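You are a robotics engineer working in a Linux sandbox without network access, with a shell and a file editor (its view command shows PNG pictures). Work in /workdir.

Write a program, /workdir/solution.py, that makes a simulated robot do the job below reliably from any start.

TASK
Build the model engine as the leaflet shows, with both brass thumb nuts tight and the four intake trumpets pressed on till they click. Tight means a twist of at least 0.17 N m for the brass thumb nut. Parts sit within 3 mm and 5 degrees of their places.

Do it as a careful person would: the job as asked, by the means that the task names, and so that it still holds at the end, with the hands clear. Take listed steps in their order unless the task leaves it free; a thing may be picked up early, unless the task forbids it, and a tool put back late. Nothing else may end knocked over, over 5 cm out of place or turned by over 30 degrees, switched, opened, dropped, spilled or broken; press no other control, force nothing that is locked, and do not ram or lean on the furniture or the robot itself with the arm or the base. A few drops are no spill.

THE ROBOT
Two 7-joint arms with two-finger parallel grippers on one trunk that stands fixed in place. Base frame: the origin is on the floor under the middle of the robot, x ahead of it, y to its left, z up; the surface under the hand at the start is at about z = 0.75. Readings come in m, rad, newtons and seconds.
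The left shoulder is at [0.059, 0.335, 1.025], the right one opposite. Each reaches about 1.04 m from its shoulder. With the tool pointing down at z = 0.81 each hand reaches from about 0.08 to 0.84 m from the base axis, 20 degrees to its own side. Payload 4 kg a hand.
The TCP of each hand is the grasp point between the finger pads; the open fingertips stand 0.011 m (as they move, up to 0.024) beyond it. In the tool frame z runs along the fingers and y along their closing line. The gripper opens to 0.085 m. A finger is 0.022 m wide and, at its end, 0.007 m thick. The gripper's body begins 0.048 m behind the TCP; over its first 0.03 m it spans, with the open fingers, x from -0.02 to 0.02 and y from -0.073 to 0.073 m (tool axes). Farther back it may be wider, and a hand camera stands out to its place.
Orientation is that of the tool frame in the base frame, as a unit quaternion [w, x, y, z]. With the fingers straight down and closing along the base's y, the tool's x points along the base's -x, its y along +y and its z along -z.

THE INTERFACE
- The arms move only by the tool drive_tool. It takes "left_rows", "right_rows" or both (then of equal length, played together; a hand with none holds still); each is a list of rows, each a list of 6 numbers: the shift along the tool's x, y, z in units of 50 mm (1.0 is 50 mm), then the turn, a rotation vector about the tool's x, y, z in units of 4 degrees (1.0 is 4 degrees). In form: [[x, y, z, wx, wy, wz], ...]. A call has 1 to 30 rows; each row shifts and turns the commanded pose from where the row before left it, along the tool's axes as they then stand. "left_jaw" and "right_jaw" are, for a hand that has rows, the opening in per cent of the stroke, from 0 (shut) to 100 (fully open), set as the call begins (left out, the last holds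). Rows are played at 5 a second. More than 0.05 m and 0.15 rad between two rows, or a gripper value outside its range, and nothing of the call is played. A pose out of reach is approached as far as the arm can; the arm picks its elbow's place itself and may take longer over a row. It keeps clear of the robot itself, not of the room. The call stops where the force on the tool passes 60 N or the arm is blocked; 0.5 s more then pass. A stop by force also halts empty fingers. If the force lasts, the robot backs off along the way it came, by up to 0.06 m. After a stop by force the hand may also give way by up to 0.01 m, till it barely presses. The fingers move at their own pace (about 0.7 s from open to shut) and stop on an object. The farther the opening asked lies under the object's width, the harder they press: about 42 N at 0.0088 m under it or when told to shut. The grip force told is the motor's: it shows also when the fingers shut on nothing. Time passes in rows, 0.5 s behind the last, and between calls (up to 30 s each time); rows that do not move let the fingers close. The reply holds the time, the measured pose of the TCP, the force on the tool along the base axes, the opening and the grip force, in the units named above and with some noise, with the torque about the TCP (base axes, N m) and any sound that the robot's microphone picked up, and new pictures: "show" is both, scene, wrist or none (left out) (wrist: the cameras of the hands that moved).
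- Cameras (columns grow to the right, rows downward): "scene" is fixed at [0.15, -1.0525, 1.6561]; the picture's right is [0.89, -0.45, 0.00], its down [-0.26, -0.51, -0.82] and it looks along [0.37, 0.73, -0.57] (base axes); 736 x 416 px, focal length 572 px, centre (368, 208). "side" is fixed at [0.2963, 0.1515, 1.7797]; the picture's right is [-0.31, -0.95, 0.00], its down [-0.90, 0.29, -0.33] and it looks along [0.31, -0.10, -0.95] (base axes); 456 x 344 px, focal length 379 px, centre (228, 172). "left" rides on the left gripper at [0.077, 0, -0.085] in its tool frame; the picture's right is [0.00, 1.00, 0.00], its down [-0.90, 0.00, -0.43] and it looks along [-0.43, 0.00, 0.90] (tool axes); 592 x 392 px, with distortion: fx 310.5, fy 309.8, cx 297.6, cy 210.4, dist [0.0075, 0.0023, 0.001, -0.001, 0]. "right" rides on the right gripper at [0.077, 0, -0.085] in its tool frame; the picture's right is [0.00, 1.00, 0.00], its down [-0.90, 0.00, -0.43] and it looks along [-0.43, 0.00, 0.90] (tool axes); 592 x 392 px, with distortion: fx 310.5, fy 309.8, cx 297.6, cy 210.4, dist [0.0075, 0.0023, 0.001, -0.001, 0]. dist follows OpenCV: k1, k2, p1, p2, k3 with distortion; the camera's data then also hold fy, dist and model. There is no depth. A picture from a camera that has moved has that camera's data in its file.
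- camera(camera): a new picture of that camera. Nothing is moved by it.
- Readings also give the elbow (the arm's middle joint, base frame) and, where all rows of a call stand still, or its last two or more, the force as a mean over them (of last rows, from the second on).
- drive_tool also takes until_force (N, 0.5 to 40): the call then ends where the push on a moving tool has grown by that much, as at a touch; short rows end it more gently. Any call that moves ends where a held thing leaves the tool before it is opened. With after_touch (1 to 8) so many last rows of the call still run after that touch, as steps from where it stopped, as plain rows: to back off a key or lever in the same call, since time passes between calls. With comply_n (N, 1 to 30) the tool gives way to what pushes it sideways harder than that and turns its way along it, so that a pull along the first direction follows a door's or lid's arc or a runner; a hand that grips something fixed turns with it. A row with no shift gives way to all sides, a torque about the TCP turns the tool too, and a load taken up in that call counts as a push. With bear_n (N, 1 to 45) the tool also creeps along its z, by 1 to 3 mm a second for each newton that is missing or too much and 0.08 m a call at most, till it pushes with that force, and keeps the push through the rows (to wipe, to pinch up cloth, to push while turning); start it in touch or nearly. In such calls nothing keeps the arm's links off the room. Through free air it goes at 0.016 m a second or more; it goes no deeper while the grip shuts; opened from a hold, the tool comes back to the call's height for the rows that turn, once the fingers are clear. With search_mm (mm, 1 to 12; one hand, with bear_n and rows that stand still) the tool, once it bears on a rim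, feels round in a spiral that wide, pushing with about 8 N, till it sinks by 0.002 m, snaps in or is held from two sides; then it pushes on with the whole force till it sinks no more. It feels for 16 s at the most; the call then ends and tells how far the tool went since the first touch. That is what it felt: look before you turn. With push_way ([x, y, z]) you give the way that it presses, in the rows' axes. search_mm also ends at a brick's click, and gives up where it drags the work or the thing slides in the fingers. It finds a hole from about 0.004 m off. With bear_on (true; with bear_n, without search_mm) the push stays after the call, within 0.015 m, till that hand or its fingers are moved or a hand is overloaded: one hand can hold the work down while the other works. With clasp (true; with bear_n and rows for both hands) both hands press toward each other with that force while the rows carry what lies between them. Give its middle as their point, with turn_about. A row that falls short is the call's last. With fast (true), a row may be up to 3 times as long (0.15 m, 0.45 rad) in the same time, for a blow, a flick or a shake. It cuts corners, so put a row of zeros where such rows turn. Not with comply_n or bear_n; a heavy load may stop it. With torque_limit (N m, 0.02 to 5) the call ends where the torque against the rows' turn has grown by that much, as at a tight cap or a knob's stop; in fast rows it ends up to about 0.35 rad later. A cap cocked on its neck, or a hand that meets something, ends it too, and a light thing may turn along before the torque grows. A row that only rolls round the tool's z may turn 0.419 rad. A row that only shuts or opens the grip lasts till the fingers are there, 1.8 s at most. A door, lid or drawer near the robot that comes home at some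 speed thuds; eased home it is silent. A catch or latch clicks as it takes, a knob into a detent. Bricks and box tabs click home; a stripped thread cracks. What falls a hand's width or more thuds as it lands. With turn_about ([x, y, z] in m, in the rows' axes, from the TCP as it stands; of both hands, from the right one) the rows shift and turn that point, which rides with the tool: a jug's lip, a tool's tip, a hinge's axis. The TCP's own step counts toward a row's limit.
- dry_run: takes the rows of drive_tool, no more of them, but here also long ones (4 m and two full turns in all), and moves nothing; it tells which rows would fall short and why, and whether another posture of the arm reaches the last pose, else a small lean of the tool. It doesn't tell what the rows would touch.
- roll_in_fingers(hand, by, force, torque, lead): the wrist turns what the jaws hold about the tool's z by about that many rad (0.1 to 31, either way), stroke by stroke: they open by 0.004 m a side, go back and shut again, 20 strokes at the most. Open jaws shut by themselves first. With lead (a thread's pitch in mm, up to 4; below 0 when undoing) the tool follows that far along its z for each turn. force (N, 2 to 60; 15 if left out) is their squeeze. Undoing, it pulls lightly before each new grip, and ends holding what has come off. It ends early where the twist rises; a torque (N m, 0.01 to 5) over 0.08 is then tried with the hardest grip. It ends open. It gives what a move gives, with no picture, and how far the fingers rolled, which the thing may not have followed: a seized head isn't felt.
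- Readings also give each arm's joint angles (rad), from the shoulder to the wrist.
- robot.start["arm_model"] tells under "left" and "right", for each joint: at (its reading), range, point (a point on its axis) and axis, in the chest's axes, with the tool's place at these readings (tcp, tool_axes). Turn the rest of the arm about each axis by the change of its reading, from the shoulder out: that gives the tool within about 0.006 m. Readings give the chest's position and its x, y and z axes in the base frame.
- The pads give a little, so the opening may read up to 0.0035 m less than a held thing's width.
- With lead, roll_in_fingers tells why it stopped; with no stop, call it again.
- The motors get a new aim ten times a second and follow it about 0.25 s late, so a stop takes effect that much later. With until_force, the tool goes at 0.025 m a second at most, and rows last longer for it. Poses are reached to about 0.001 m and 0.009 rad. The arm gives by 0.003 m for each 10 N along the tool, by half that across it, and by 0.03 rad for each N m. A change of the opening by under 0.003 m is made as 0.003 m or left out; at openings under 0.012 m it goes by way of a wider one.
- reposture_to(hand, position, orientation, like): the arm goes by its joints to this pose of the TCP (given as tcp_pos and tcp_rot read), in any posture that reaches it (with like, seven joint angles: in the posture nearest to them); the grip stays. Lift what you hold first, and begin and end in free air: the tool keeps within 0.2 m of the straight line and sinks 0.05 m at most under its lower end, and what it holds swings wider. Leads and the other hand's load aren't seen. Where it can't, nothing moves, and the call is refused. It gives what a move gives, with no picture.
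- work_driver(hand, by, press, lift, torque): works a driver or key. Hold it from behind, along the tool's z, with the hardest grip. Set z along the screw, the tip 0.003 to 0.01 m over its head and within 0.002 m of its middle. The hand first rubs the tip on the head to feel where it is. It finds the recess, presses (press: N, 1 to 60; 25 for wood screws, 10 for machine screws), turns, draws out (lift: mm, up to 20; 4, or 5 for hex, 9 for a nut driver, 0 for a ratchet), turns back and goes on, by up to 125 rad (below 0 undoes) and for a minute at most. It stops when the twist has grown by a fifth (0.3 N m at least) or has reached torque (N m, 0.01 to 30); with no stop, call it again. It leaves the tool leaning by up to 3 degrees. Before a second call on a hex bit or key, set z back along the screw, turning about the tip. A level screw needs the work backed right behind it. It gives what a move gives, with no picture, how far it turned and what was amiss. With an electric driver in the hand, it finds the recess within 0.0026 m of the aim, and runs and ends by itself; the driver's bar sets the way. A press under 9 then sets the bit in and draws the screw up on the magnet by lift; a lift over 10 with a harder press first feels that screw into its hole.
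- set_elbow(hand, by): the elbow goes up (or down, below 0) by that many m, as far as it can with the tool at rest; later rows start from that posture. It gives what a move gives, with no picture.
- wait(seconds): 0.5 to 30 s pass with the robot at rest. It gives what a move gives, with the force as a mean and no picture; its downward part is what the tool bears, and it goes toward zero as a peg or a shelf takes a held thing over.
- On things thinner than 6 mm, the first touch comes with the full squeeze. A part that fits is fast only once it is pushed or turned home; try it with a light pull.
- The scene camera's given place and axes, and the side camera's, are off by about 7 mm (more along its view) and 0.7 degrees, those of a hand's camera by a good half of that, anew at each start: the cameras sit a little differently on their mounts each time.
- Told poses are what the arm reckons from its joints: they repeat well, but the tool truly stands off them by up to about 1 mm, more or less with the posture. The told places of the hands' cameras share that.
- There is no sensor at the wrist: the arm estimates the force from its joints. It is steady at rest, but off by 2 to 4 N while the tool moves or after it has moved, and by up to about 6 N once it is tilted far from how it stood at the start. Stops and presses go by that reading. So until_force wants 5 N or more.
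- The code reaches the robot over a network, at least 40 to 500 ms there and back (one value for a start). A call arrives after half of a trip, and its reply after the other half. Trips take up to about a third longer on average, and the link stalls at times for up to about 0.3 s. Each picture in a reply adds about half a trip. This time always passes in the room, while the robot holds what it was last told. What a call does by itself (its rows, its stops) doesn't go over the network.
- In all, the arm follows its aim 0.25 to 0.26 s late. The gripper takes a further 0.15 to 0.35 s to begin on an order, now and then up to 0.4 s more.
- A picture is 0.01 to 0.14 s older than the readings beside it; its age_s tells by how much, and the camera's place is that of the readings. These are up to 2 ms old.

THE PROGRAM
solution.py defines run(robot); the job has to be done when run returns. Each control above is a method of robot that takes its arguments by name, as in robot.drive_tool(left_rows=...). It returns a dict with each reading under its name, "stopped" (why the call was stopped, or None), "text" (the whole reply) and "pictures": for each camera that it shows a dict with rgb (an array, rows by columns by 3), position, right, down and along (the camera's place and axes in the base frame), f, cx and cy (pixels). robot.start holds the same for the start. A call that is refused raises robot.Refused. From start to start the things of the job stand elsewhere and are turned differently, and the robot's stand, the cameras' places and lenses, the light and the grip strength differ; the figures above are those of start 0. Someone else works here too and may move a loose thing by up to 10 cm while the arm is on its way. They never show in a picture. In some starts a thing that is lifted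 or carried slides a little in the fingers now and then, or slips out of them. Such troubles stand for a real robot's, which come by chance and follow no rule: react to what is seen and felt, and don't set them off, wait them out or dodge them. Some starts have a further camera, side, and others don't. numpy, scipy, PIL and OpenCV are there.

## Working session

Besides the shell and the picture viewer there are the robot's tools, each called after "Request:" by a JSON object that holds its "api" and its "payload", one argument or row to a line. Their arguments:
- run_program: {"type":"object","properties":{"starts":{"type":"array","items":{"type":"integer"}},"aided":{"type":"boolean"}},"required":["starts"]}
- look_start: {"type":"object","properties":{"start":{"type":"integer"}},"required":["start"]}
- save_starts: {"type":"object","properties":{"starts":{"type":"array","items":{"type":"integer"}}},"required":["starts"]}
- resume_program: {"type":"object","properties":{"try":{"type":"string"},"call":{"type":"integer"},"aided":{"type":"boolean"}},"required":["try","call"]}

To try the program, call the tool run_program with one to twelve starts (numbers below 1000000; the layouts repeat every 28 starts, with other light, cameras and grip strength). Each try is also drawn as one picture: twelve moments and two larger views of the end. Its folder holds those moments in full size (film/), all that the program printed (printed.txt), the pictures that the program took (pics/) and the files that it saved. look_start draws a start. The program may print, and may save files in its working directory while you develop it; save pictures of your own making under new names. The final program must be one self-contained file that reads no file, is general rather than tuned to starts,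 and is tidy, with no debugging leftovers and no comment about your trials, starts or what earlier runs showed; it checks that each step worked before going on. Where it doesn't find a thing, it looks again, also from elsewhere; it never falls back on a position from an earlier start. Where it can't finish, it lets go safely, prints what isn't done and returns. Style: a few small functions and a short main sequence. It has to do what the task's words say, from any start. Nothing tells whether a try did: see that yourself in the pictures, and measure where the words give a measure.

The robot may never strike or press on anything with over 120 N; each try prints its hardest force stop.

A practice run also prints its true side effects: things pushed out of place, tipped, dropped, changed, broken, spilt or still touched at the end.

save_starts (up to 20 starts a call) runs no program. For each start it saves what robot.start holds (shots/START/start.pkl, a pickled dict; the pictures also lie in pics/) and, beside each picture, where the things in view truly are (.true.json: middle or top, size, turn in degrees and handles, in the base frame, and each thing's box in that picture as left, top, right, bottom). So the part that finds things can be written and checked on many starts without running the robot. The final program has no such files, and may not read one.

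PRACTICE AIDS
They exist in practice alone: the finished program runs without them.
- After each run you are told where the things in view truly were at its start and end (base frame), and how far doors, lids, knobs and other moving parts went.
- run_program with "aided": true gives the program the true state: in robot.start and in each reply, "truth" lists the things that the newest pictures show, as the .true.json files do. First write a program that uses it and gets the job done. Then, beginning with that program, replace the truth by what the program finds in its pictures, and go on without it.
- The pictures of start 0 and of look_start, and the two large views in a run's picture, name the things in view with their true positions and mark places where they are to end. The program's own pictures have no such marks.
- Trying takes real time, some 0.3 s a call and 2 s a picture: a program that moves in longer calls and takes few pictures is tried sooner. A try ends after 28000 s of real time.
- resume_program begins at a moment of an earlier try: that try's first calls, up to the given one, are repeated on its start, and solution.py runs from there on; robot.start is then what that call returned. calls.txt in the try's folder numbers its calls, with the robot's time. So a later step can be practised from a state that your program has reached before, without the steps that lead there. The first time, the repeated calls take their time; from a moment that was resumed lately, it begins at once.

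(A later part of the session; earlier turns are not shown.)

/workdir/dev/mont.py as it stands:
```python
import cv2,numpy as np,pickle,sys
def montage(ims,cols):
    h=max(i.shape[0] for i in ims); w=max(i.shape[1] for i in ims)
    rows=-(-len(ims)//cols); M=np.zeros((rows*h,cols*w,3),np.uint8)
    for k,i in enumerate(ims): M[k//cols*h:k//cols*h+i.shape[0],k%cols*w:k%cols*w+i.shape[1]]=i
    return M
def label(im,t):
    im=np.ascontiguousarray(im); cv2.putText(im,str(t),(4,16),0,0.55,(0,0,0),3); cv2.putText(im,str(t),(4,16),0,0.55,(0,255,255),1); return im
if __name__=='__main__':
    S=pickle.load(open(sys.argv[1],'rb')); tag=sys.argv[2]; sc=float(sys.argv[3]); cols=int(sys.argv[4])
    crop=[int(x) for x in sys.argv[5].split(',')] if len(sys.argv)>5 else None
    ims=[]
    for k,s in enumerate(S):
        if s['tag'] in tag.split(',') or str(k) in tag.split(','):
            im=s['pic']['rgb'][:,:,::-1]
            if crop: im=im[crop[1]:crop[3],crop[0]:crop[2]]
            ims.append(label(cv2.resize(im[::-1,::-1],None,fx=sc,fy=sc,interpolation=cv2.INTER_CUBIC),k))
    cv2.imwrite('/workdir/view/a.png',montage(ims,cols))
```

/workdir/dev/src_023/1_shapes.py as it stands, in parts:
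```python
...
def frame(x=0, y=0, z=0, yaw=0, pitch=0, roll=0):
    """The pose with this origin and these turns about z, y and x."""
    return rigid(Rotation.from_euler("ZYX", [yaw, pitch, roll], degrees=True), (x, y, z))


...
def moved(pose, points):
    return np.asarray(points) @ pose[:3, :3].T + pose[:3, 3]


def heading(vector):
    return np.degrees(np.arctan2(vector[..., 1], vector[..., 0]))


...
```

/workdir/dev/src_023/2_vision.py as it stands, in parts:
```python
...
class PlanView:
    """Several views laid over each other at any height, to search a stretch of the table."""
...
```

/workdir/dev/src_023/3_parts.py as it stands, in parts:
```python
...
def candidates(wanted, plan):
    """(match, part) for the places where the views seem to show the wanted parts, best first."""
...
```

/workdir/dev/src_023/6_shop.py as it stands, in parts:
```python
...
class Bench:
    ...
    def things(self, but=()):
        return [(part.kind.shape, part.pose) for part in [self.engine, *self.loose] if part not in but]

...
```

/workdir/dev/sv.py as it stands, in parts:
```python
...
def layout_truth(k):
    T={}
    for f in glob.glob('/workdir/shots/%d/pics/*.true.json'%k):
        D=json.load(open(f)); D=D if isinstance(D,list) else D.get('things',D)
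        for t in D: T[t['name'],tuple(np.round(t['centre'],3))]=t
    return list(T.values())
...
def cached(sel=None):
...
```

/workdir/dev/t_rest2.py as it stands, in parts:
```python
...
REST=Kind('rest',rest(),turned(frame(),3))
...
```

```bash
cd /workdir/dev; cat t_rest2.py; echo ------; cat log.py; echo ------; cat rec.py; echo -----; cat stub.py; echo ----; cat ov.py; echo ----; cat sv.py; echo ---; cat tv.py; echo; cat ed.py
```

```text
from sv import *
def rest():
    shape = Shape(3).solid(both(71), both(36), (0, 4)).outline(both(71), both(36), 4)
    for end, (x, thick, y, gap, wide, top) in product(both(1), ((65, 3.7, 16.7, 5.8, 12, 29.3), (26, 2.5, -20.4, 5, 10, 22))):
        for side in both(1):
            shape.box((end * x - thick, end * x + thick), (y + side * gap, y + side * wide), (4, top))
    return shape.paint(both(50), (-30,-10), [4], NOT_GREY)
REST=Kind('rest',rest(),turned(frame(),3))
if __name__=='__main__':
  ims=[]
  for i,name,b,V,T,shapes in cached([int(a) for a in sys.argv[1:]]):
    t=time.process_time(); plan=PlanView(V,BENCH,b.things()); out=[]
    cr=[t for t in T if t['name']=='crankshaft'] ; c=np.array(cr[0]['centre'])*1000 if cr else np.zeros(3)
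    C=candidates({REST:1},plan)
    for s,p in C[:4]: out.append('%d(l%d) %s %.0f;'%(100*s,100*likeness(REST.shape,p.pose,V,plan.others),np.round(p.pose[:2,3]-c[:2]),heading(p.pose[:3,0])))
    p=C[0][1]; H=[]
    for v in V:
        P=moved(p.pose,[(x,y,4) for x in (-50,0,50) for y in (-30,-8)]); ok=v.shows(P,plan.others)
        if ok.any(): H+=list(v.sample(v.pixels(moved(inv(v.camera),P[ok]))[None],v.hue)[0]-v.hand.wood)
    print(i,name[-10:],' '.join(out),np.median(H,0),'%.0fs'%(time.process_time()-t),flush=True)
------
"""dev logging around the program's functions; use: E=load(); watch(E); E.run(robot)"""
import sys,time,pickle,types,numpy as np,shutil
from rec import *
np.set_printoptions(precision=1,suppress=True,linewidth=220,floatmode='fixed')
def load(f='/workdir/dev/engine.py'):
    E=types.ModuleType('engine'); sys.modules['engine']=E; s=open(f).read(); open('engine_used.py','w').write(s); exec(compile(s,'engine_used.py','exec'),vars(E)); return E
def A(v): return '['+' '.join('%.1f'%x for x in np.ravel(v))+']'
def watch(E,robot,n=0):
    R=Rec(robot,n); G=types.SimpleNamespace(b=None,lik=[],mat=[],R=R)
    LOG=open('log.txt','w')
    def say(*a): print('%4d %4.0f'%(R.n,R.last['t']),*a,flush=True,file=LOG)
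    E.print=lambda *a:say('PRINT',*a)
    def hook(k,kw,r):
        t=r['text']
        if k=='dry_run':
            if 'fall short' in t: say('   dry:',t[t.index('fall short')+11:][:110])
            return
        extra=[l for l in t.split('\n') if not l.startswith(('t:','left_','right_','chest','left joints','right joints','stopped in row','picture'))and l.strip()]
        if extra or (r['stopped'] and 'as much as was asked' not in r['stopped']): say('   TEXT:',str(r['stopped'])[:120],'|',' / '.join(extra)[:260])
    R.hook=hook
    def wrap(o,name,before=None,after=None):
        f=getattr(o,name)
        def g(*a,**k):
            t=time.process_time(); G.lik.clear(); s=before(*a,**k) if before else None
            try: r=f(*a,**k)
            except E.Trouble as e:
                say('   !!',name,e,A(100*np.array(G.lik[-4:])),A(100*np.array(G.mat[-1:]))); raise
            if after: after(s,r,time.process_time()-t,*a,**k)
            return r
        setattr(o,name,g)
    for nm,L in (('likeness',G.lik),('match',G.mat)):
        def mk(f,L):
            def g(*a,**k): r=f(*a,**k); L.append(r); del L[:-8]; return r
            return g
        setattr(E,nm,mk(getattr(E,nm),L))
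    def cp(b,name=''):
        pickle.dump(state(b,E),open('state_%d.pkl'%R.n,'wb'))
    G.cp=cp; G.say=say
    inv,st=np.linalg.inv,E.as_step
    pc=lambda L:'/'.join('%d'%(100*x) for x in L)
    wrap(E.Bench,'locate',after=lambda s,r,t,b,v:(say('LOCATE %.0fs'%t,'engine',b.engine and A(np.r_[b.engine.pose[:2,3],E.heading(b.engine.pose[:3,0])]),dict(E.Counter(p.kind.name[-5:] for p in b.loose))),cp(b)))
    def ch(s,p,t,b,step):
        tilt=lambda T:np.degrees(np.arccos(min(1,-T[2,2])))
        say('PLAN',p.part.kind.name,p.hand.name[0],'cost %.0f'%p.cost,'held' if p.hand.part else 'from %s tilt %.0f'%(A(p.part.pose[:3,3]-(0,0,750)),tilt(p.pick)),'-> '+('stage%d %s'%(p.part.kind.lies.index(p.lie),A(p.goal[:2,3])) if p.lie else 'seat'),'tilt %.0f'%tilt(p.place),'%.1fs'%t,'J56',A(np.degrees(p.hand.joints[4:6])))
    wrap(E.Bench,'choose',before=lambda b,step:cp(b),after=ch)
    wrap(E.Bench,'spot',before=lambda b,p,v:p.pose,after=lambda s,r,t,b,p,v:say('  spot',pc(G.lik),'m',pc(G.mat[-1:]),A(st(inv(s)@p.pose))))
    wrap(E,'take',after=lambda s,r,t,b,p:r and say('  took w %.1f'%p.hand.width))
    wrap(E.Bench,'check_held',before=lambda b,v:v.hand.grip.held,after=lambda s,r,t,b,v:say('  held',pc(G.lik),A(np.r_[(v.hand.grip.held-s)[:3,3],st(v.hand.grip.held@inv(s))[3:]]),'w %.1f'%v.hand.width))
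    wrap(E.Bench,'check_engine',before=lambda b,*a:b.engine.pose,after=lambda s,r,t,b,*a:say('  eng',pc(G.lik),A(st(inv(s)@b.engine.pose)[[0,1,2,5]])))
    def low(s,r,t,h,*a,**k):
        b=G.b; w=A((inv(b.engine.pose)@h.pose@h.grip.held)[:3,3]) if h.part and b.engine else ''
        if h.part or r>1.5: say('  lower left %.1f'%r,w,'F',A(h.reply[h.name+'_wrist_force']),'STOP' if h.reply['stopped'] else '')
    wrap(E.Hand,'lower',after=low)
    bf=E.best_fit
    def bf2(*a,**k): G.bf=bf(*a,**k); return G.bf
    E.best_fit=bf2
    wrap(E.Bench,'misfit',after=lambda s,r,t,b,step:say('  SEATED' if r<=1 else '  NOT SEATED','%.1f'%r,step.kind.name,pc(G.lik[-3:]),A(st(inv(b.engine.pose@b.perch.seat)@G.bf[1]))))
    wrap(E,'press',after=lambda s,r,t,b,p:say('  pressed',p.is_fast))
    wrap(E,'tighten',after=lambda s,r,t,b,p:say('  tightened',p.is_fast))
    wrap(E,'secure',before=lambda b,*a:cp(b))
    wrap(E,'feed',before=lambda b,*a:cp(b))
    init=E.Bench.__init__
    def ini(b,robot): init(b,robot); G.b=b
    E.Bench.__init__=ini
    return G
def resumed(E,robot,run,n):
    G=watch(E,robot,n); b=E.Bench(G.R); restore(b,pickle.load(open('/workdir/runs/%s/state_%d.pkl'%(run,n),'rb')),E); return G,b
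------
"""dev recorder: wraps the robot, keeps every call and reply (pictures as png)"""
import pickle,cv2,numpy as np,time
def pack(r):
    r=dict(r); r['pictures']={k:{**p,'rgb':cv2.imencode('.png',p['rgb'],[cv2.IMWRITE_PNG_COMPRESSION,1])[1].tobytes()} for k,p in (r.get('pictures') or {}).items() if k in('left','right')}; return r
def unpack(r):
    r=dict(r); r['pictures']={k:{**p,'rgb':cv2.imdecode(np.frombuffer(p['rgb'],np.uint8),1)} for k,p in r['pictures'].items()}; return r
class Rec:
    def __init__(s,robot,n=0):
        s.r=robot; s.start=robot.start; s.Refused=robot.Refused; s.n=n; s.f=open('calls.pkl','wb'); pickle.dump((n,'start',{},pack(robot.start)),s.f); s.last=robot.start; s.truth={}; s.hook=None
    def __getattr__(s,k):
        def call(**kw):
            r=getattr(s.r,k)(**kw); s.n+=1; pickle.dump((s.n,k,kw,pack(r)),s.f); s.f.flush()
            if k!='dry_run': s.last=r
            if r.get('truth'): s.truth=r['truth']
            if s.hook: s.hook(k,kw,r)
            return r
        return call
def read(d):
    out=[]
    with open(d+'/calls.pkl','rb') as f:
        while True:
            try: out.append(pickle.load(f))
            except (EOFError,pickle.UnpicklingError): return out
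def state(b,E):
    P=lambda p:p and (p.kind.name,p.pose,p.kind.lies.index(p.lie))
    return dict(v=2,perch=b.perch and (b.hands.index(b.perch.hand),b.perch.seat,b.perch.tool,b.perch.is_fast),todo=[E.STEPS.index(s) for s in b.todo],engine=P(b.engine),loose=[P(p) for p in b.loose],clutter=b.clutter.astype(np.float32),
      hands=[dict(mount=h.mount,wood=h.wood,skew=h.skew,aim=h.aim,grip=h.grip and (h.grip.held,h.grip.width,h.grip.final),part=P(h.part)) for h in b.hands])
def restore(b,S,E):
    K={s.kind.name:s.kind for s in E.STEPS}; K['crankcase']=K['engine']=b.built
    def P(p):
        if not p: return None
        k=K[p[0]]; return E.Part(k,k.lies[p[2]] if 'v' in S else k.lies[int(p[0]=='intake trumpet' and p[1][2,2]<.5)],p[1])
    b.todo=[E.STEPS[i] for i in S.get('todo',range(9,15))]; b.built.shape=E.crankcase()
    for s in E.STEPS:
        if s not in b.todo: b.built.shape=b.built.shape.joined(s.kind.shape,s.seat)
    b.engine=P(S['engine']); b.loose=[P(p) for p in S['loose']]; b.clutter=S['clutter']
    b.perch=S.get('perch') and E.Perch(b.hands[S['perch'][0]],*S['perch'][1:])
    for h,d in zip(b.hands,S['hands']):
        vars(h).update(d); h.part=P(d['part']); h.grip=d.get('grip') and E.Grip(*d['grip']); h.note({**b.robot.start,'pictures':{}})
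-----
import sys; sys.path.insert(0,'/workdir/dev')
from log import *
def run(robot):
    E=load(); G=watch(E,robot); E.run(G.R)
----
"""offline: bench and view at a recorded call"""
from tv import *
from rec import *
class FR:
    def __init__(s,start): s.start=start
_C={}
def calls(run):
    d=glob.glob('/workdir/runs/%s*'%run)[0]
    if d not in _C: _C.clear(); _C[d]={c[0]:c for c in read(d)}
    return d,_C[d]
def bench_at(run,n,state=None):
    d,C=calls(run); ns=sorted(int(f.split('_')[-1][:-4]) for f in glob.glob(d+'/state_*.pkl'))
    k=state or max([m for m in ns if m<=n] or ns[:1]); r=unpack(C[n][3]); b=Bench(FR(r)); restore(b,pickle.load(open(d+'/state_%d.pkl'%k,'rb')),E)
    for h in b.hands: h.view=None; h.note(r)
    return b,([h.view for h in b.hands if h.view]+[None])[0]
def truth(run,n,name): return [t for t in calls(run)[1][n][3].get('truth',[]) if name in t['name']]
def sweep_at(run,n):
    """bench (state at LOCATE call n) and the views of the sweep that ended there"""
    d,C=calls(run); b,_=bench_at(run,n,n); V=[]
    for k in [k for k in sorted(C) if 0<k<=n and len(C[k][3].get('pictures',{}))==2][-6:]:
        r=unpack(C[k][3])
        for h in b.hands: h.note(r); V.append(h.view)
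    T={}
    for k in sorted(C):
        if k<=n:
            for t in C[k][3].get('truth',[]) if k>n-12 else []: T[t['name'],tuple(np.round(t['centre'],2))]=t
    return b,V,list(T.values())
----
"""cached surveys: for i,name,b,V,T,shapes in cached(sel)"""
from t_lin import *
from t_plan3 import FR as FR0
import json
def layout_truth(k):
    T={}
    for f in glob.glob('/workdir/shots/%d/pics/*.true.json'%k):
        D=json.load(open(f)); D=D if isinstance(D,list) else D.get('things',D)
        for t in D: T[t['name'],tuple(np.round(t['centre'],3))]=t
    return list(T.values())
NEW=[('022_start30',8),('022_start31',8),('022_start37',9),('022_start39',9),('023_start33',8),('023_start34',0),('023_start35',9),('023_start36',8),('023_start41',8),('023_start45',0),('023_start50',8),('023_start51',9)]
def raw(i):
    if i<19: return next(surveys([i]))[1:]
    a,n=NEW[i-19]; n=n or int(open('/workdir/runs/%s/log.txt'%a).readline().split()[0]); B,V,_=sweep_at(a,n); return '%s@%d'%(a,n),V,layout_truth(int(a.split('start')[1])%28)
def cached(sel=None):
    for i in sel or range(19+len(NEW)):
        name,V,T=raw(i); b=Bench(FR0()); f='/workdir/dev/cache/sv%d.pkl'%i
        for v in V: v.hand=b.hands[v.hand.name=='right']; vars(v).pop('tint',None)
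        if i in (14,18):
            for s in STEPS[:1 if i==14 else 3]: b.count_done(s)
        if not os.path.exists(f):
            b.calibrate(V); b.locate(V); pickle.dump(state(b,E),open(f,'wb'))
        restore(b,pickle.load(open(f,'rb')),E)
        yield i,name,b,V,T,[(p.kind.shape,p.pose) for p in [b.engine]+b.loose if p.kind not in (CAMSHAFT,TRUMPET,LINER,NUT)]
---
"""offline helpers"""
import pickle,glob,time,sys,os
exec(open('/workdir/dev/build.py').read())
from engine import *
import engine as E
CRANKCASE=Kind('crankcase',crankcase(),turned(frame(),3)); KINDS=(CRANKCASE,BLOCK,COVER,HEAD,CRANKSHAFT,CAMSHAFT,TRUMPET,LINER,NUT)
from mont import montage,label
class FH:
    def __init__(s,name): s.name=name; s.mount=MOUNT.copy(); s.width=85
def load(f):
    D=pickle.load(open(f,'rb')); H={h:FH(h) for h in ('left','right')}; V=[]
    for s in D['shots']:
        H[s['hand']].width=s['w']*1000; V.append(View(s['pic'],H[s['hand']]))
    for h in H.values(): h.wood=np.median([v.hue[::4,::4] for v in V if v.hand is h],axis=(0,1,2))
    return H,V,D['truth']
def files(): return sorted(glob.glob('/workdir/runs/*/survey.pkl'))
def draw(view,items,sc=2,crop=True,others=()):
    im=cv2.resize(np.clip(view.image,0,255).astype(np.uint8)[:,:,::-1],None,fx=sc,fy=sc,interpolation=cv2.INTER_CUBIC); A=[]
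    for k,(shape,pose) in enumerate(items):
        e=view.edges(shape,pose,others) if len(shape.solids) else (shape.marks[:,:3],shape.marks[:,3:6])
        if not len(e[0]): continue
        uv=view.trace(e,pose)[0]; A.append(uv)
        for u in uv: cv2.circle(im,(int((u[0]*sc+(sc-1)/2)*8),int((u[1]*sc+(sc-1)/2)*8)),7,[(0,255,0),(255,0,255),(255,255,0)][k%3],-1,cv2.LINE_AA,3)
    if crop and A:
        A=np.vstack(A); lo=np.maximum(A.min(0)*sc-30,0).astype(int); hi=(A.max(0)*sc+30).astype(int); im=im[lo[1]:hi[1],lo[0]:hi[0]]
    return np.ascontiguousarray(im[::-1,::-1])
def show(ims,cols,w=1600,name='a'):
    im=montage(ims,cols); f=min(1,w/im.shape[1],1400/im.shape[0]); cv2.imwrite(f'/workdir/view/{name}.png',cv2.resize(im,None,fx=f,fy=f,interpolation=cv2.INTER_AREA))
np.set_printoptions(precision=2,suppress=True,linewidth=200)
TN={'crankcase':'engine crankcase','thumb nut':'brass thumb nut'}
CEN={'crankcase':(0,0,69.5),'cylinder block':(0,0,20),'cylinder head':(0,-10.5,16.5),'cam cover':(0,0,12),'crankshaft':(0.5,0,0),'camshaft':(0,0,0),'cylinder liner':(0,0,14),'thumb nut':(0,0,7.5),'intake trumpet':(0,0,21)}
def terr(kind,pose,T):
    c=moved(pose,CEN[kind.name]); ts=[t for t in T if t['name']==TN.get(kind.name,kind.name)]
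    if not ts: return np.ones(3)*999,999,None
    t=min(ts,key=lambda t:norm(np.array(t['centre'])*1000-c)); d=c-np.array(t['centre'])*1000
    if kind.name=='intake trumpet': a=heading(pose[:3,2])+90-t['yaw'] if t['tilt']>45 else (0 if pose[2,2]>.9 else 90)
    elif kind.name in('cylinder liner','thumb nut'): a=0
    else: a=heading(pose[:3,0])-t['yaw']
    m=180 if kind.name in('cylinder block','cam cover','camshaft') else 360
    return d,(a+m/2)%m-m/2,t
def calibrated(f):
    H,V,T=load(f); cf=f.replace('survey.pkl','mounts.pkl')
    if not os.path.exists(cf):
        for h in H.values():
            vs=[v for v in V if v.hand is h]; find_mount(h,vs); c=T[0]
            p,s=fit(CRANKCASE.shape,frame(c['centre'][0]*1000,c['centre'][1]*1000,TABLE,c['yaw']),vs,reaches=(8,5,3,2,2)); calibrate(h,vs,CRANKCASE.shape,p)
        pickle.dump({k:h.mount for k,h in H.items()},open(cf,'wb'))
    for k,m in pickle.load(open(cf,'rb')).items(): H[k].mount=m
    return H,V,T

class Ed:
    def __init__(s,f): s.f=f if '/' in f else '/workdir/dev/src/'+f; s.s=open(s.f).read()
    def rep(s,a,b,n=1):
        assert s.s.count(a)==n or (n==0 and a in s.s),(s.s.count(a),a)
        s.s=s.s.replace(a,b); return s
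    def between(s,a,b,new):
        i=s.s.index(a); j=s.s.index(b,i+1) if b else len(s.s)
        s.s=s.s[:i]+new+s.s[j:]; return s
    def save(s): open(s.f,'w').write(s.s)
```

```bash
cd /workdir/dev; cat t_rest3.py; cat t_plan3.py; ls cache; ls ../runs | tr '\n' ' '; cat pic.py; cat calls.py
```

```text
from t_rest2 import *
import ov
ims=[]
for i,name,b,V,T,shapes in cached([29,20,30]):
    p=candidates({REST:1},PlanView(V,BENCH,b.things()))[0][1]; cr=[q for q in b.loose if q.kind is CRANKSHAFT][0]
    run=name.split('@')[0]; n=[int(l.split()[0]) for l in open('/workdir/runs/%s/log.txt'%run) if ' spot ' in l][0]
    b2,v=ov.bench_at(run,n); c2=[q for q in b2.loose if q.kind is CRANKSHAFT][0]; b2.spot(c2,v)
    pose=fit(REST.shape,p.pose,[v],ON_TABLE,[(CRANKSHAFT.shape,c2.pose)],reaches=(4,3,2))
    print(name,as_step(inv(p.pose)@pose),c2.pose[:3,3],c2.pose[2,:3]); print(moved(inv(c2.pose)@pose,REST.shape.solids[1:,:3]+REST.shape.solids[1:,3:6]*(0,0,1)))
    ims.append(draw(v,[(REST.shape,pose),(CRANKSHAFT.shape,c2.pose)],3))
    if i==29:
        for n in (22,36):
            v=ov.bench_at(run,n)[1]; ims.append(draw(v,[],2))
show(ims,3)
from tv import *
import json
class FR:
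    def __init__(s): s.start=pickle.load(open('/workdir/shots/0/start.pkl','rb')); s.start['pictures']={}
    def dry_run(s,**k): return {'text':'ok'}
Hand.park=lambda h:None
def layout(n):
    T={}
    for f in glob.glob('/workdir/shots/%d/pics/*.true.json'%n):
        J=json.load(open(f))
        for t in (J if isinstance(J,list) else J.get('things',J.get('truth'))): T[t['name'],tuple(t['centre'])]=t
    P=[]
    for t in T.values():
        K=[k for k in KINDS if TN.get(k.name,k.name)==t['name']]
        if not K: continue
        K=K[0]; c=1000*np.array(t['centre'])
        if K is TRUMPET and t.get('tilt',0)>45: P.append(Part(K,K.lies[1],frame(*c[:2],TABLE,t['yaw']-90)@TOPPLED))
        else:
            p=frame(*c,t['yaw'])@frame(*-np.array(CEN[K.name]))
            if K not in (CRANKSHAFT,CAMSHAFT): p[2,3]=TABLE
            P.append(Part(K,K.lies[0],p))
    return P
tilt=lambda T:np.degrees(np.arccos(min(1,-T[2,2])))
if __name__=='__main__':
  for n in [int(a) for a in sys.argv[1:]]:
    b=Bench(FR()); P=layout(n); b.engine=[p for p in P if p.kind is CRANKCASE][0]; b.built=b.engine.kind=replace(CRANKCASE); P.remove(b.engine); b.loose=[p for p in P if p.kind is not CRANKCASE]; o=[]; t=time.time()
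    for s in STEPS:
        if not b.parts(s.kind): b.todo.remove(s); o.append('-'); b.built.shape=b.built.shape.joined(s.kind.shape,s.seat); continue
        w=s.kind.name.split()[-1][:3]+':'
        try:
            for k in range(5):
                p=b.choose(s); w+='%s%.0f'%(p.hand.name[0],p.cost)+('(%.0f,%.0f)'%(tilt(p.pick),tilt(p.place)) if p.cost>10 else '')
                if not p.lie: break
                w+='>'; p.part.pose,p.part.lie=p.goal,p.lie
            b.loose.remove(p.part)
        except Trouble as e: w+='NONE'+str([tuple(q.pose[:2,3].round().astype(int).tolist()) for q in b.parts(s.kind)])
        b.todo.remove(s); o.append(w); b.built.shape=b.built.shape.joined(s.kind.shape,s.seat)
    print(n,' '.join(o),'%.0fs'%(time.time()-t),flush=True)
sv0.pkl
sv1.pkl
sv10.pkl
sv11.pkl
sv12.pkl
sv13.pkl
sv14.pkl
sv15.pkl
sv16.pkl
sv17.pkl
sv18.pkl
sv19.pkl
sv2.pkl
sv20.pkl
sv21.pkl
sv22.pkl
sv23.pkl
sv24.pkl
sv25.pkl
sv26.pkl
sv27.pkl
sv28.pkl
sv29.pkl
sv3.pkl
sv30.pkl
sv4.pkl
sv5.pkl
sv6.pkl
sv7.pkl
sv8.pkl
sv9.pkl
003_start0 004_start0 005_start0 006_start0 007_start1 007_start13 007_start15 007_start17 007_start2 007_start20 007_start23 007_start25 007_start26 007_start27 007_start3 007_start8 008_start0 009_start0 010_start0 011_start0 012_start0 013_start0 014_start0 015_start1 015_start2 015_start3 015_start4 016_start2 017_start2 018_start3 019_start3 020_start3 021_start3 022_start30 022_start31 022_start37 022_start39 023_start33 023_start34 023_start35 023_start36 023_start41 023_start45 023_start50 023_start51 """pic.py RUN cols call[:hand] ... : raw wrist pictures"""
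import sys,cv2,numpy as np,glob
from rec import *
from mont import montage,label
d=glob.glob('/workdir/runs/%s*'%sys.argv[1])[0]; C={c[0]:c for c in read(d)}; ims=[]
for a in sys.argv[3:]:
    r=unpack(C[int(a)][3])
    for k,p in r['pictures'].items(): ims.append(label(np.ascontiguousarray(p['rgb'][::-1,::-1,::-1]),a+k[0]))
cv2.imwrite('/workdir/view/a.png',montage(ims,int(sys.argv[2])))
"""calls.py RUN a b : calls with TCP in engine frame"""
from ov import *
run,a,b_=sys.argv[1],int(sys.argv[2]),int(sys.argv[3]); d,C=calls(run); b,_=bench_at(run,a)
for n in range(a,b_+1):
    _,k,kw,r=C[n]
    if k=='dry_run': continue
    nm=kw.get('hand') or ('left' if 'left_rows' in kw else 'right'); h=[h for h in b.hands if h.name==nm][0]; h.note({**r,'pictures':{}})
    P=inv(b.engine.pose)@h.pose; rows=np.array(kw.get(nm+'_rows',[[0]*6]))
    print(n,'%.0f'%r['t'],k[:5],nm[0],len(rows),np.round(rows.sum(0)[:3]*50,1),{a:b for a,b in kw.items() if 'rows' not in a and a!='hand' and b!='none'},'TCP',np.round(P[:3,3],1),'w %.1f/%.0f'%(h.width,r[nm+'_gripper_force']),'F',np.round(r[nm+'_wrist_force'],0),'Tz %.2f'%r[nm+'_ft_torque'][2],(r['stopped'] or '')[:30],[l for l in r['text'].split('\n') if 'heard' in l] or '')
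```

```bash
cd /workdir; cat runs/023_start50/log.txt | cut -c1-220 | head -80; echo; cat runs/023_start45/log.txt | cut -c1-200 | head -40
```

```text
   8   16 LOCATE 40s engine [599.1 -70.4 -88.2] {'block': 1, 'cover': 1, ' head': 1, 'shaft': 2, 'b nut': 2, 'umpet': 4, 'liner': 4}
  10   50 PLAN crankshaft r cost 8 from [715.4 -129.4 27.0] tilt 10 -> seat tilt 0 1.2s J56 [47.1 88.2]
  12   61   spot 46/46/17/17/39/39/20/20 m 39 [-0.0 -1.2 -0.0 -0.0 -0.0 -0.1]
  14   66   lower left 2.0  F [-0.5 0.5 1.7] 
  20   73   took w 23.7
  22   81   held 67/14/20/67/19/10/49/31 [-0.6 -0.1 -2.7 -0.0 0.0 0.3] w 23.7
  22   81   eng 43 [-0.2 -0.1 0.1 -0.4]
  24   86   lower left 53.7 [0.8 0.2 117.4] F [0.5 1.2 1.1] STOP
  24   86 PRINT Trouble: the crankshaft met something on its way down
  33  104 LOCATE 23s engine [599.0 -70.3 -88.2] {'block': 1, 'cover': 1, ' head': 1, 'shaft': 1, 'liner': 4, 'umpet': 4, 'b nut': 2}
  35  131 PLAN crankshaft r cost 6 held -> seat tilt 0 0.0s J56 [50.3 90.6]
  36  136   held 10/8/3/2/4/3/0/3 [0.0 0.0 0.0 0.0 -0.0 0.0] w 23.7
  36  136   eng 49 [-0.4 0.4 0.1 0.0]
  37  139   lower left 53.9 [0.4 0.5 117.6] F [-0.6 0.1 0.1] STOP
  37  139 PRINT Trouble: the crankshaft met something on its way down
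  54  175 LOCATE 34s engine [599.2 -70.3 -88.2] {'block': 1, 'cover': 1, ' head': 1, 'shaft': 1, 'liner': 4, 'b nut': 2, 'umpet': 4}
  56  208 PLAN crankshaft r cost 6 held -> seat tilt 0 0.0s J56 [47.3 88.3]
  57  212   held 9/6/2/4/7/1/0/6 [0.0 0.0 0.0 0.0 -0.0 0.0] w 23.7
  57  212   eng 53 [-0.3 0.3 0.1 0.1]
  59  217   lower left 53.4 [1.4 0.1 117.1] F [-0.8 -0.6 -1.5] STOP
  59  217 PRINT Trouble: the crankshaft met something on its way down
  76  253 LOCATE 38s engine [599.2 -70.3 -88.3] {'block': 1, 'cover': 1, ' head': 1, 'shaft': 1, 'liner': 4, 'umpet': 4, 'b nut': 2}
  78  286 PLAN crankshaft r cost 6 held -> seat tilt 0 0.0s J56 [46.2 87.8]
  79  290   held 5/5/0/-1/6/4/0/5 [0.0 0.0 0.0 0.0 -0.0 0.0] w 23.7
  79  290   eng 57 [-0.3 0.3 0.1 0.1]
  81  295   lower left 52.7 [1.2 0.8 116.3] F [-0.6 -2.8 1.5] STOP
  81  295 PRINT Trouble: the crankshaft met something on its way down
 106  349 LOCATE 59s engine [599.3 -70.3 -88.3] {'block': 1, 'cover': 1, ' head': 1, 'shaft': 1, 'liner': 4, 'b nut': 2, 'umpet': 4}
 108  382 PLAN crankshaft r cost 6 held -> seat tilt 0 0.0s J56 [51.2 87.5]
 109  386   held 8/7/2/0/5/1/1/6 [0.0 0.0 0.0 0.0 -0.0 0.0] w 23.7
 109  386   eng 54 [-0.2 0.1 0.2 0.1]
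 111  391   lower left 53.2 [1.2 0.1 116.8] F [-1.0 -2.1 -1.2] STOP
 111  391 PRINT Trouble: the crankshaft met something on its way down
 136  445 LOCATE 51s engine [599.2 -70.2 -88.3] {'block': 1, 'cover': 1, ' head': 1, 'shaft': 1, 'liner': 4, 'b nut': 2, 'umpet': 4}
 138  478 PLAN crankshaft r cost 6 held -> seat tilt 0 0.0s J56 [55.2 92.2]
 139  482   held 9/4/3/3/3/3/0/6 [0.0 0.0 0.0 0.0 -0.0 0.0] w 23.7
 139  482   eng 59 [-0.4 0.1 0.2 0.1]
 141  487   lower left 53.9 [0.7 -0.7 117.6] F [-0.5 -1.0 -0.8] STOP
 141  487 PRINT Trouble: the crankshaft met something on its way down
 146  499   held 5/4/3/6/3/2/0/4 [0.0 0.0 0.0 0.0 -0.0 0.0] w 23.7
 150  505   lower left 3.5  F [-0.8 0.2 -1.6] STOP
 153  516 PRINT Not done: crankshaft, cylinder block, cylinder liner, cylinder liner, cylinder liner, cylinder liner, cylinder head, camshaft, cam cover, thumb nut, thumb nut, intake trumpet, intake trumpet, intake trump

   8   17 LOCATE 40s engine [654.9 37.3 -84.6] {'block': 1, 'cover': 1, ' head': 1, 'shaft': 2, 'b nut': 2, 'liner': 4, 'umpet': 4}
  10   51 PLAN crankshaft l cost 10 from [786.7 20.6 24.3] tilt 30 -> seat tilt 0 1.7s J56 [18.4 72.1]
  11   57   spot 28/28/46/46/56/56/13/13 m 34 [-0.9 -0.1 0.1 0.0 0.0 -0.1]
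  16   67   took w 23.7
  17   70   held 61/32/25/34/35/34/35/37 [0.0 0.1 -0.3 0.0 0.4 -0.3] w 23.7
  17   70   eng 80 [-0.6 0.1 0.2 -0.0]
  20   78   lower left -1.1 [-0.7 -1.0 62.7] F [-1.2 1.1 -0.9] 
  21   79   held 58/46/25/40/34/32/39/38 [-0.2 -0.1 0.2 0.0 -0.1 0.1] w 23.7
  21   79   eng 76 [-0.5 0.0 -0.2 -0.0]
  26   86   lower left 0.0 [-0.2 0.3 50.4] F [0.4 0.8 -1.0] 
  28   90   eng 78 [0.5 -0.0 -0.1 0.0]
  28   90   SEATED 0.2 crankshaft 53/53/28 [-0.2 -0.0 0.9 -0.0 -0.3 -0.1]
  29   90 PLAN cylinder block l cost 3 from [528.1 255.4 -0.1] tilt 0 -> seat tilt 0 0.1s J56 [9.3 80.6]
  30   94   spot 33/33/57/57/78/78/33/33 m 34 [0.6 -0.4 -0.1 0.0 -0.0 0.1]
  34  102   took w 35.8
  35  105   held 78/78/39/78/21/33/46/30 [0.2 0.1 0.4 -0.0 0.2 0.2] w 35.8
  35  105   eng 48 [-0.7 -0.3 -0.3 -0.1]
  37  108   lower left 0.4 [-0.7 0.0 144.4] F [0.2 0.6 -1.3] 
  38  109   held 80/50/41/79/27/37/51/29 [0.1 0.0 -0.1 -0.1 0.0 -0.0] w 35.8
  38  109   eng 48 [-0.0 0.0 -0.1 0.0]
  43  120   lower left 3.6 [0.8 -0.1 44.3] F [-2.7 1.2 5.8] 
  45  124   eng 74 [0.4 0.1 0.2 -0.1]
  45  124   SEATED 0.4 cylinder block 79/79/79 [-0.7 0.2 1.3 -0.1 0.5 0.0]
  46  124 PLAN cylinder liner l cost 6 from [502.9 128.9 -0.1] tilt 10 -> seat tilt 10 0.4s J56 [9.1 78.3]
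  47  128   spot 16/16/12/12/66/66/16/16 m 2 [0.0 0.4 -0.0 -0.0 0.0 -0.0]
  51  135   took w 24.0
  52  138   held 76/74/15/14/9/20/52/55 [-0.0 -0.2 0.4 0.0 0.0 0.0] w 24.0
  52  138   eng 79 [0.5 -0.2 -0.1 0.1]
  54  143   lower left 0.0 [-42.4 0.7 89.7] F [-1.6 0.6 0.2] 
  55  144   held 69/29/30/67/7/39/40/54 [-0.1 -0.0 0.0 0.1 -0.0 0.0] w 24.0
  55  144   eng 79 [0.1 0.0 0.0 -0.1]
  60  151   lower left -0.5 [-41.8 -0.3 66.3] F [0.5 0.5 -0.1] 
  62  155   eng 77 [0.0 -0.0 0.0 0.0]
  62  155   SEATED 0.1 cylinder liner 76/75/74 [0.2 -0.0 0.1 -0.1 0.2 -0.0]
  63  155 PLAN cylinder liner l cost 7 from [677.0 228.9 -0.0] tilt 10 -> seat tilt 10 0.5s J56 [7.3 82.7]
  64  159   spot 64/64/64/64/64/64 m 46 [0.3 0.1 -0.0 -0.0 0.0 -0.0]
  69  168   took w 23.0
  70  170   held 74/73/18/67/10/18/46/55 [-0.1 0.1 0.2 -0.3 0.2 -0.0] w 23.0
  70  170   eng 76 [-0.4 -0.1 0.1 0.0]
  72  175   lower left -1.3 [-14.5 -0.1 88.4] F [0.3 0.8 0.2] 
```

```bash
cd /workdir/dev; cat > t_rest4.py <<'EOF'
from t_rest2 import *
out={}
for i,name,b,V,T,shapes in cached():
    p=candidates({REST:1},PlanView(V,BENCH,b.things()))[0][1]
    s=''
    for q in b.loose:
        if q.kind in (CRANKSHAFT,CAMSHAFT):
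            R=inv(p.pose)@q.pose
            s+=' %s %s hd %.0f sl %.1f;'%(q.kind.name[:3],np.round(R[:3,3]),heading(R[:3,0]),np.degrees(np.arcsin(R[2,0])))
            if q.kind is CRANKSHAFT:
                P=moved(inv(R),REST.shape.skin); near=(norm(P[:,1:],axis=1)<13)&(abs(P[:,0])<53)
                s+=' near %s'%np.unique(np.round(P[near,0]/4)*4)
    R=inv(b.engine.pose)@p.pose
    out[i]=p.pose
    print(i,name[-14:],'rest in eng',np.round(R[:2,3]),'%.0f'%heading(R[:3,0]),s,flush=True)
pickle.dump(out,open('cache/rests.pkl','wb'))
EOF
timeout 570 python t_rest4.py
```

```text
0 006_start0 rest in eng [-14. 119.] -0  cra [ 0. 17. 25.] hd 0 sl 0.0; near [] cam [316.  12.   7.] hd -142 sl -0.5;
1 007_start1 rest in eng [ 13. 134.] 8  cra [-0. 17. 24.] hd -0 sl 0.2; near [] cam [-122. -233.    7.] hd -127 sl 0.2;
2 007_start13 rest in eng [  65. -124.] 177  cra [-0. 17. 24.] hd -0 sl 0.3; near [] cam [ 49. -48.   8.] hd -178 sl 0.6;
3 007_start15 rest in eng [194. -38.] -102  cra [ 0. 17. 24.] hd 0 sl -0.0; near [] cam [-205.  -76.    7.] hd 176 sl 0.2;
4 007_start17 rest in eng [ 27. 113.] -5  cra [ 0. 17. 24.] hd 0 sl 0.0; near [] cam [-51. -34.  13.] hd 180 sl -0.1;
5 007_start2 rest in eng [-126.  197.] 26  cra [ 0. 16. 25.] hd 0 sl 0.2; near [] cam [  0. -21.  19.] hd 180 sl -0.2;
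6 007_start20 rest in eng [188.  48.] -94  cra [ 0. 16. 24.] hd 0 sl 0.1; near [] cam [ 35. -52.   5.] hd 178 sl 0.0;
7 007_start23 rest in eng [-248.   72.] 95  cra [70. 52. 12.] hd 173 sl 3.1; near [] cam [  0. -20.  19.] hd 179 sl -1.3;
8 007_start25 rest in eng [-115. -111.] 174  cra [ 0. 16. 25.] hd 0 sl -0.0; near [] cam [  2. -18.  16.] hd 180 sl -0.3;
9 007_start26 rest in eng [-161.  -94.] 102  cra [ 0. 16. 25.] hd 0 sl -0.1; near [] cam [  0. -21.  19.] hd -180 sl 0.2;
10 007_start27 rest in eng [-23. 140.] 7  cra [-1. 18. 22.] hd -0 sl 0.2; near [] cam [ 62. -50.   6.] hd 173 sl 0.4;
11 007_start3 rest in eng [ -2. 119.] -3  cra [109.  33.  22.] hd -1 sl -4.3; near [-48. -44. -40.] cam [   5. -206.    7.] hd 161 sl -0.4;
12 007_start8 rest in eng [213. 249.] -4  cra [-0. 17. 25.] hd 0 sl 0.0; near [] cam [ 96. -32.   8.] hd 167 sl 3.7;
13 015_start1@9 rest in eng [ 12. 134.] 8  cra [ 0. 17. 24.] hd 0 sl -0.2; near [] cam [-121. -233.    8.] hd -127 sl -0.0;
14 015_start1@35 rest in eng [ 12. 132.] 8  cam [-121. -231.    7.] hd -128 sl -0.2;
15 015_start2@8 rest in eng [-126.  197.] 26  cra [ 0. 16. 25.] hd -0 sl 0.4; near [] cam [  0. -21.  20.] hd 180 sl -0.4;
16 015_start3@8 rest in eng [ -1. 126.] -3  cra [109.  26.  23.] hd -1 sl -4.2; near [-48. -44. -40.] cam [   6. -214.    7.] hd 161 sl -0.1;
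17 015_start4@8 rest in eng [  7. 136.] 2  cra [ 0. 17. 24.] hd 0 sl 0.1; near [] cam [122. -21.   7.] hd 89 sl -0.3;
18 015_start4@75 rest in eng [  7. 131.] 1  cam [122. -14.   7.] hd 90 sl 0.0;
19 022_start30@8 rest in eng [-126.  197.] 26  cra [ 0. 16. 25.] hd -0 sl 0.4; near [] cam [  0. -21.  20.] hd 180 sl -0.4;
20 022_start31@8 rest in eng [ -2. 119.] -4  cra [109.  35.  22.] hd -1 sl -3.5; near [-48. -44. -40.] cam [   8. -207.    7.] hd 162 sl 0.5;
21 022_start37@9 rest in eng [  8. 125.] -0  cra [-0. 17. 24.] hd 0 sl -0.0; near [] cam [-60. -50.   7.] hd -174 sl -0.7;
22 022_start39@9 rest in eng [ -6. 142.] -1  cra [ 0. 16. 25.] hd 0 sl 0.2; near [] cam [-28. -71.   7.] hd -178 sl 0.1;
23 023_start33@8 rest in eng [-29. 123.] -7  cra [-0. 16. 25.] hd 0 sl 0.1; near [] cam [  -5. -238.    7.] hd 151 sl 0.6;
24 023_start34@8 rest in eng [ 20. 113.] -3  cra [-0. 16. 25.] hd 0 sl 0.1; near [] cam [  55. -315.    8.] hd -152 sl 0.5;
25 023_start35@9 rest in eng [ 25. 127.] -3  cra [ 0. 17. 25.] hd -0 sl 0.1; near [] cam [  98. -208.    7.] hd -170 sl -0.8;
26 023_start36@8 rest in eng [214. 249.] -4  cra [-0. 17. 23.] hd 0 sl -0.3; near [] cam [ 96. -35.  12.] hd 165 sl 2.7;
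27 023_start41@8 rest in eng [  65. -124.] 177  cra [-0. 16. 25.] hd 0 sl 0.1; near [] cam [ 49. -49.   7.] hd -177 sl -0.1;
28 023_start45@8 rest in eng [ 27. 113.] -5  cra [ 0. 17. 24.] hd -0 sl -0.0; near [] cam [-51. -34.  13.] hd 180 sl 0.3;
29 023_start50@8 rest in eng [ 39. 124.] -12  cra [25. -5. 27.] hd -169 sl 0.2; near [-44. -40. -36.  -0.   4.  48.  52.] cam [-182. -105.    7.] hd -117 sl -0.1;
30 023_start51@9 rest in eng [-248.   72.] 96  cra [70. 52. 12.] hd 173 sl 2.9; near [] cam [  0. -20.  19.] hd 180 sl 0.2;
```

```bash
cd /workdir/dev; cat > t_lay.py <<'EOF'
from sv import *
for k in range(28):
    T=layout_truth(k); e=[t for t in T if 'crankcase' in t['name']][0]; s=''
    Eg=frame(*(1000*np.array(e['centre'][:2])),750,e['yaw'])
    for t in T:
        if t['name'] in('crankshaft','camshaft'): s+=' %s %s yaw %.0f tilt %.0f;'%(t['name'][:3],np.round(moved(inv(Eg),1000*np.array(t['centre']))),(t['yaw']-e['yaw']+180)%360-180,t.get('tilt',0))
    print(k,np.round(Eg[:2,3]),'%.0f'%e['yaw'],s, [t['name'] for t in T if 'rest' in t['name']])
EOF
python t_lay.py; python t_rest3.py
```

```text
0 [ 608. -101.] -86  cra [-13. 135.  25.] yaw -1 tilt 0; cam [304. 126.   7.] yaw 37 tilt 0; []
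1 [595. 120.] -90  cra [ 10. 151.  25.] yaw 8 tilt 0; cam [ -74. -114.    7.] yaw -119 tilt 0; []
2 [474.  11.] -124  cra [-133.  212.   25.] yaw 26 tilt 0; cam [-117.  178.   19.] yaw 26 tilt 0; []
3 [595.  70.] -90  cra [109. 147.  23.] yaw -4 tilt 4; cam [ -6. -87.   7.] yaw 159 tilt 0; []
4 [595.  20.] -90  cra [  6. 152.  25.] yaw 2 tilt 0; cam [129. 119.   7.] yaw -89 tilt 0; []
5 [ 603. -124.] -83  cra [-27. 138.  25.] yaw -7 tilt 0; cam [ -63. -113.    7.] yaw 144 tilt 0; []
6 [595.  20.] -90  cra [ 21. 130.  25.] yaw -3 tilt 0; cam [  60. -204.    7.] yaw 25 tilt 0; []
7 [595. 120.] -90  cra [ 26. 143.  25.] yaw -3 tilt 0; cam [110. -87.   7.] yaw 7 tilt 0; []
8 [434. 175.] -82  cra [216. 265.  25.] yaw -4 tilt 0; cam [307. 209.   9.] yaw -18 tilt 12; []
9 [595.  70.] -90  cra [  8. 142.  25.] yaw 0 tilt 0; cam [-53.  75.   7.] yaw 6 tilt 0; []
10 [614.  29.] -88  cra [ 14. 123.  25.] yaw -2 tilt 0; cam [270. 154.   7.] yaw 77 tilt 0; []
11 [595. 120.] -90  cra [ -5. 158.  25.] yaw -1 tilt 0; cam [-35.  71.   7.] yaw 1 tilt 0; []
12 [595.  20.] -90  cra [ 11. 149.  25.] yaw 4 tilt 0; cam [98. 89.  7.] yaw 13 tilt 0; []
13 [ 597. -123.] 89  cra [  64. -140.   25.] yaw 177 tilt 0; cam [ 19. -72.   7.] yaw -179 tilt 0; []
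14 [595.  20.] -90  cra [-17. 140.  25.] yaw 1 tilt 0; cam [-253.  -19.    7.] yaw 9 tilt 0; []
15 [492.  24.] 1  cra [209. -43.  25.] yaw -102 tilt 0; cam [162. 177.   7.] yaw 73 tilt 0; []
16 [601.  37.] -94  cra [-15. 124.  25.] yaw 3 tilt 0; cam [160.  81.   7.] yaw 68 tilt 0; []
17 [656.  37.] -85  cra [ 28. 129.  25.] yaw -5 tilt 0; cam [-27.  83.  13.] yaw 175 tilt 4; []
18 [606.   5.] -83  cra [-16. 139.  25.] yaw -3 tilt 0; cam [ -81. -101.    7.] yaw -28 tilt 0; []
19 [595.  20.] -90  cra [-19. 149.  25.] yaw 0 tilt 0; cam [-20. 112.  19.] yaw 0 tilt 0; []
20 [ 510. -142.] 4  cra [204.  46.  25.] yaw -94 tilt 0; cam [133.  17.   6.] yaw 84 tilt 135; []
21 [616. -68.] -87  cra [ 15. 127.  25.] yaw 0 tilt 0; cam [  37. -117.    7.] yaw 20 tilt 0; []
22 [600. -70.] -88  cra [ 62. 114.  27.] yaw 179 tilt 4; cam [-161.   61.    7.] yaw -130 tilt 0; []
23 [482. 158.] 170  cra [-307.  136.   14.] yaw -91 tilt 45; cam [-227.   74.   19.] yaw 96 tilt 0; []
24 [595.  51.] -90  cra [-29. 165.  25.] yaw 3 tilt 0; cam [253.  65.   7.] yaw -36 tilt 0; []
25 [598. -68.] 93  cra [-117. -128.   25.] yaw 175 tilt 0; cam [-113.  -91.   19.] yaw 175 tilt 0; []
26 [520. -99.] 151  cra [-177.  -98.   25.] yaw 103 tilt 0; cam [-140.  -90.   19.] yaw 103 tilt 0; []
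27 [573.  14.] -94  cra [-26. 157.  25.] yaw 8 tilt 0; cam [44. 97.  6.] yaw -176 tilt 45; []
023_start50@8 [-0.35  0.79 -0.09 -0.    0.   -0.14] [ 716.56 -129.42  777.  ] [ 0. -0.  1.]
[[ 86.34 -29.8    2.02]
 [ 82.78 -47.24   2.03]
 [ 55.24  12.98  -5.17]
 [ 52.25  -1.72  -5.16]
 [-41.03  -3.8    2.48]
 [-44.59 -21.24   2.49]
 [  4.3   23.38  -4.98]
 [  1.3    8.68  -4.97]]Traceback (most recent call last):
  File "/workdir/dev/t_rest3.py", line 7, in <module>
    b2,v=ov.bench_at(run,n); c2=[q for q in b2.loose if q.kind is CRANKSHAFT][0]; b2.spot(c2,v)
                                                                                  ~~~~~~~^^^^^^
  File "/workdir/dev/engine.py", line 1163, in spot
    raise Trouble(f"the {part.kind.name} is not where it was")
engine.Trouble: the crankshaft is not where it was
```

```bash
cd /workdir/dev; python pic.py 023_start50 2 12 22 36 146 && python calls.py 023_start50 12 24
```

```text
12 61 drive r 13 [ 22.1  -0.8 133. ] {'right_jaw': 42.790152403282534, 'show': 'wrist'} TCP [ 47.5 100.9  99.5] w 36.9/0 F [-0. -0. -0.] Tz -0.06  
13 64 drive r 1 [ 1.1 -2.2 19.7] {} TCP [ 48.3 106.7  80.6] w 36.9/0 F [-0.  1. -0.] Tz -0.05  
14 66 drive r 5 [ 0.1  0.3 35.2] {'until_force': 12} TCP [ 48.2 112.4  48. ] w 36.9/0 F [-0.  0.  2.] Tz 0.10  
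15 67 drive r 1 [0.4 0.3 2. ] {} TCP [ 48.  112.3  48. ] w 36.9/1 F [-0.  1.  4.] Tz 0.04  
16 68 drive r 1 [0.7 0.2 2. ] {} TCP [ 48.2 112.7  47.9] w 37.2/2 F [-2.  1.  7.] Tz 0.01  
17 69 drive r 1 [0.4 0.6 1.9] {} TCP [ 48.2 112.6  48. ] w 37.2/1 F [-2.  1.  9.] Tz 0.02  
18 70 drive r 1 [0.4 0.5 2. ] {} TCP [ 48.4 112.5  47.8] w 37.2/2 F [-3.  1. 12.] Tz 0.06  
19 71 drive r 1 [0. 0. 0.] {'right_jaw': 13.481828839390387} TCP [ 49.  113.5  46.3] w 23.7/25 F [-2.  1.  8.] Tz 0.08  
20 73 drive r 3 [ -0.3  -0.  -55. ] {} TCP [ 50.3 102.3  91.7] w 23.7/25 F [ 0. -0. -2.] Tz 0.22  
21 80 drive r 30 [ -67.9  -41.1 -102.5] {} TCP [ 12.6  -1.2 188.8] w 23.7/26 F [-1.  1. -2.] Tz 0.04  
22 81 drive r 1 [0. 0. 0.] {'show': 'wrist'} TCP [ 12.1  -0.8 188. ] w 23.7/26 F [ 0. -1. -3.] Tz 0.09  
23 82 drive r 1 [0.4 0.6 2.7] {} TCP [ 12.1  -0.9 186. ] w 23.7/26 F [ 1. -0. -0.] Tz 0.03  
24 86 drive r 13 [  0.1  -0.  103.9] {'until_force': 12} TCP [ 12.4   0.1 135.8] w 23.7/26 F [0. 1. 1.] Tz 0.13 stopped in row 8 (right hand): 
```

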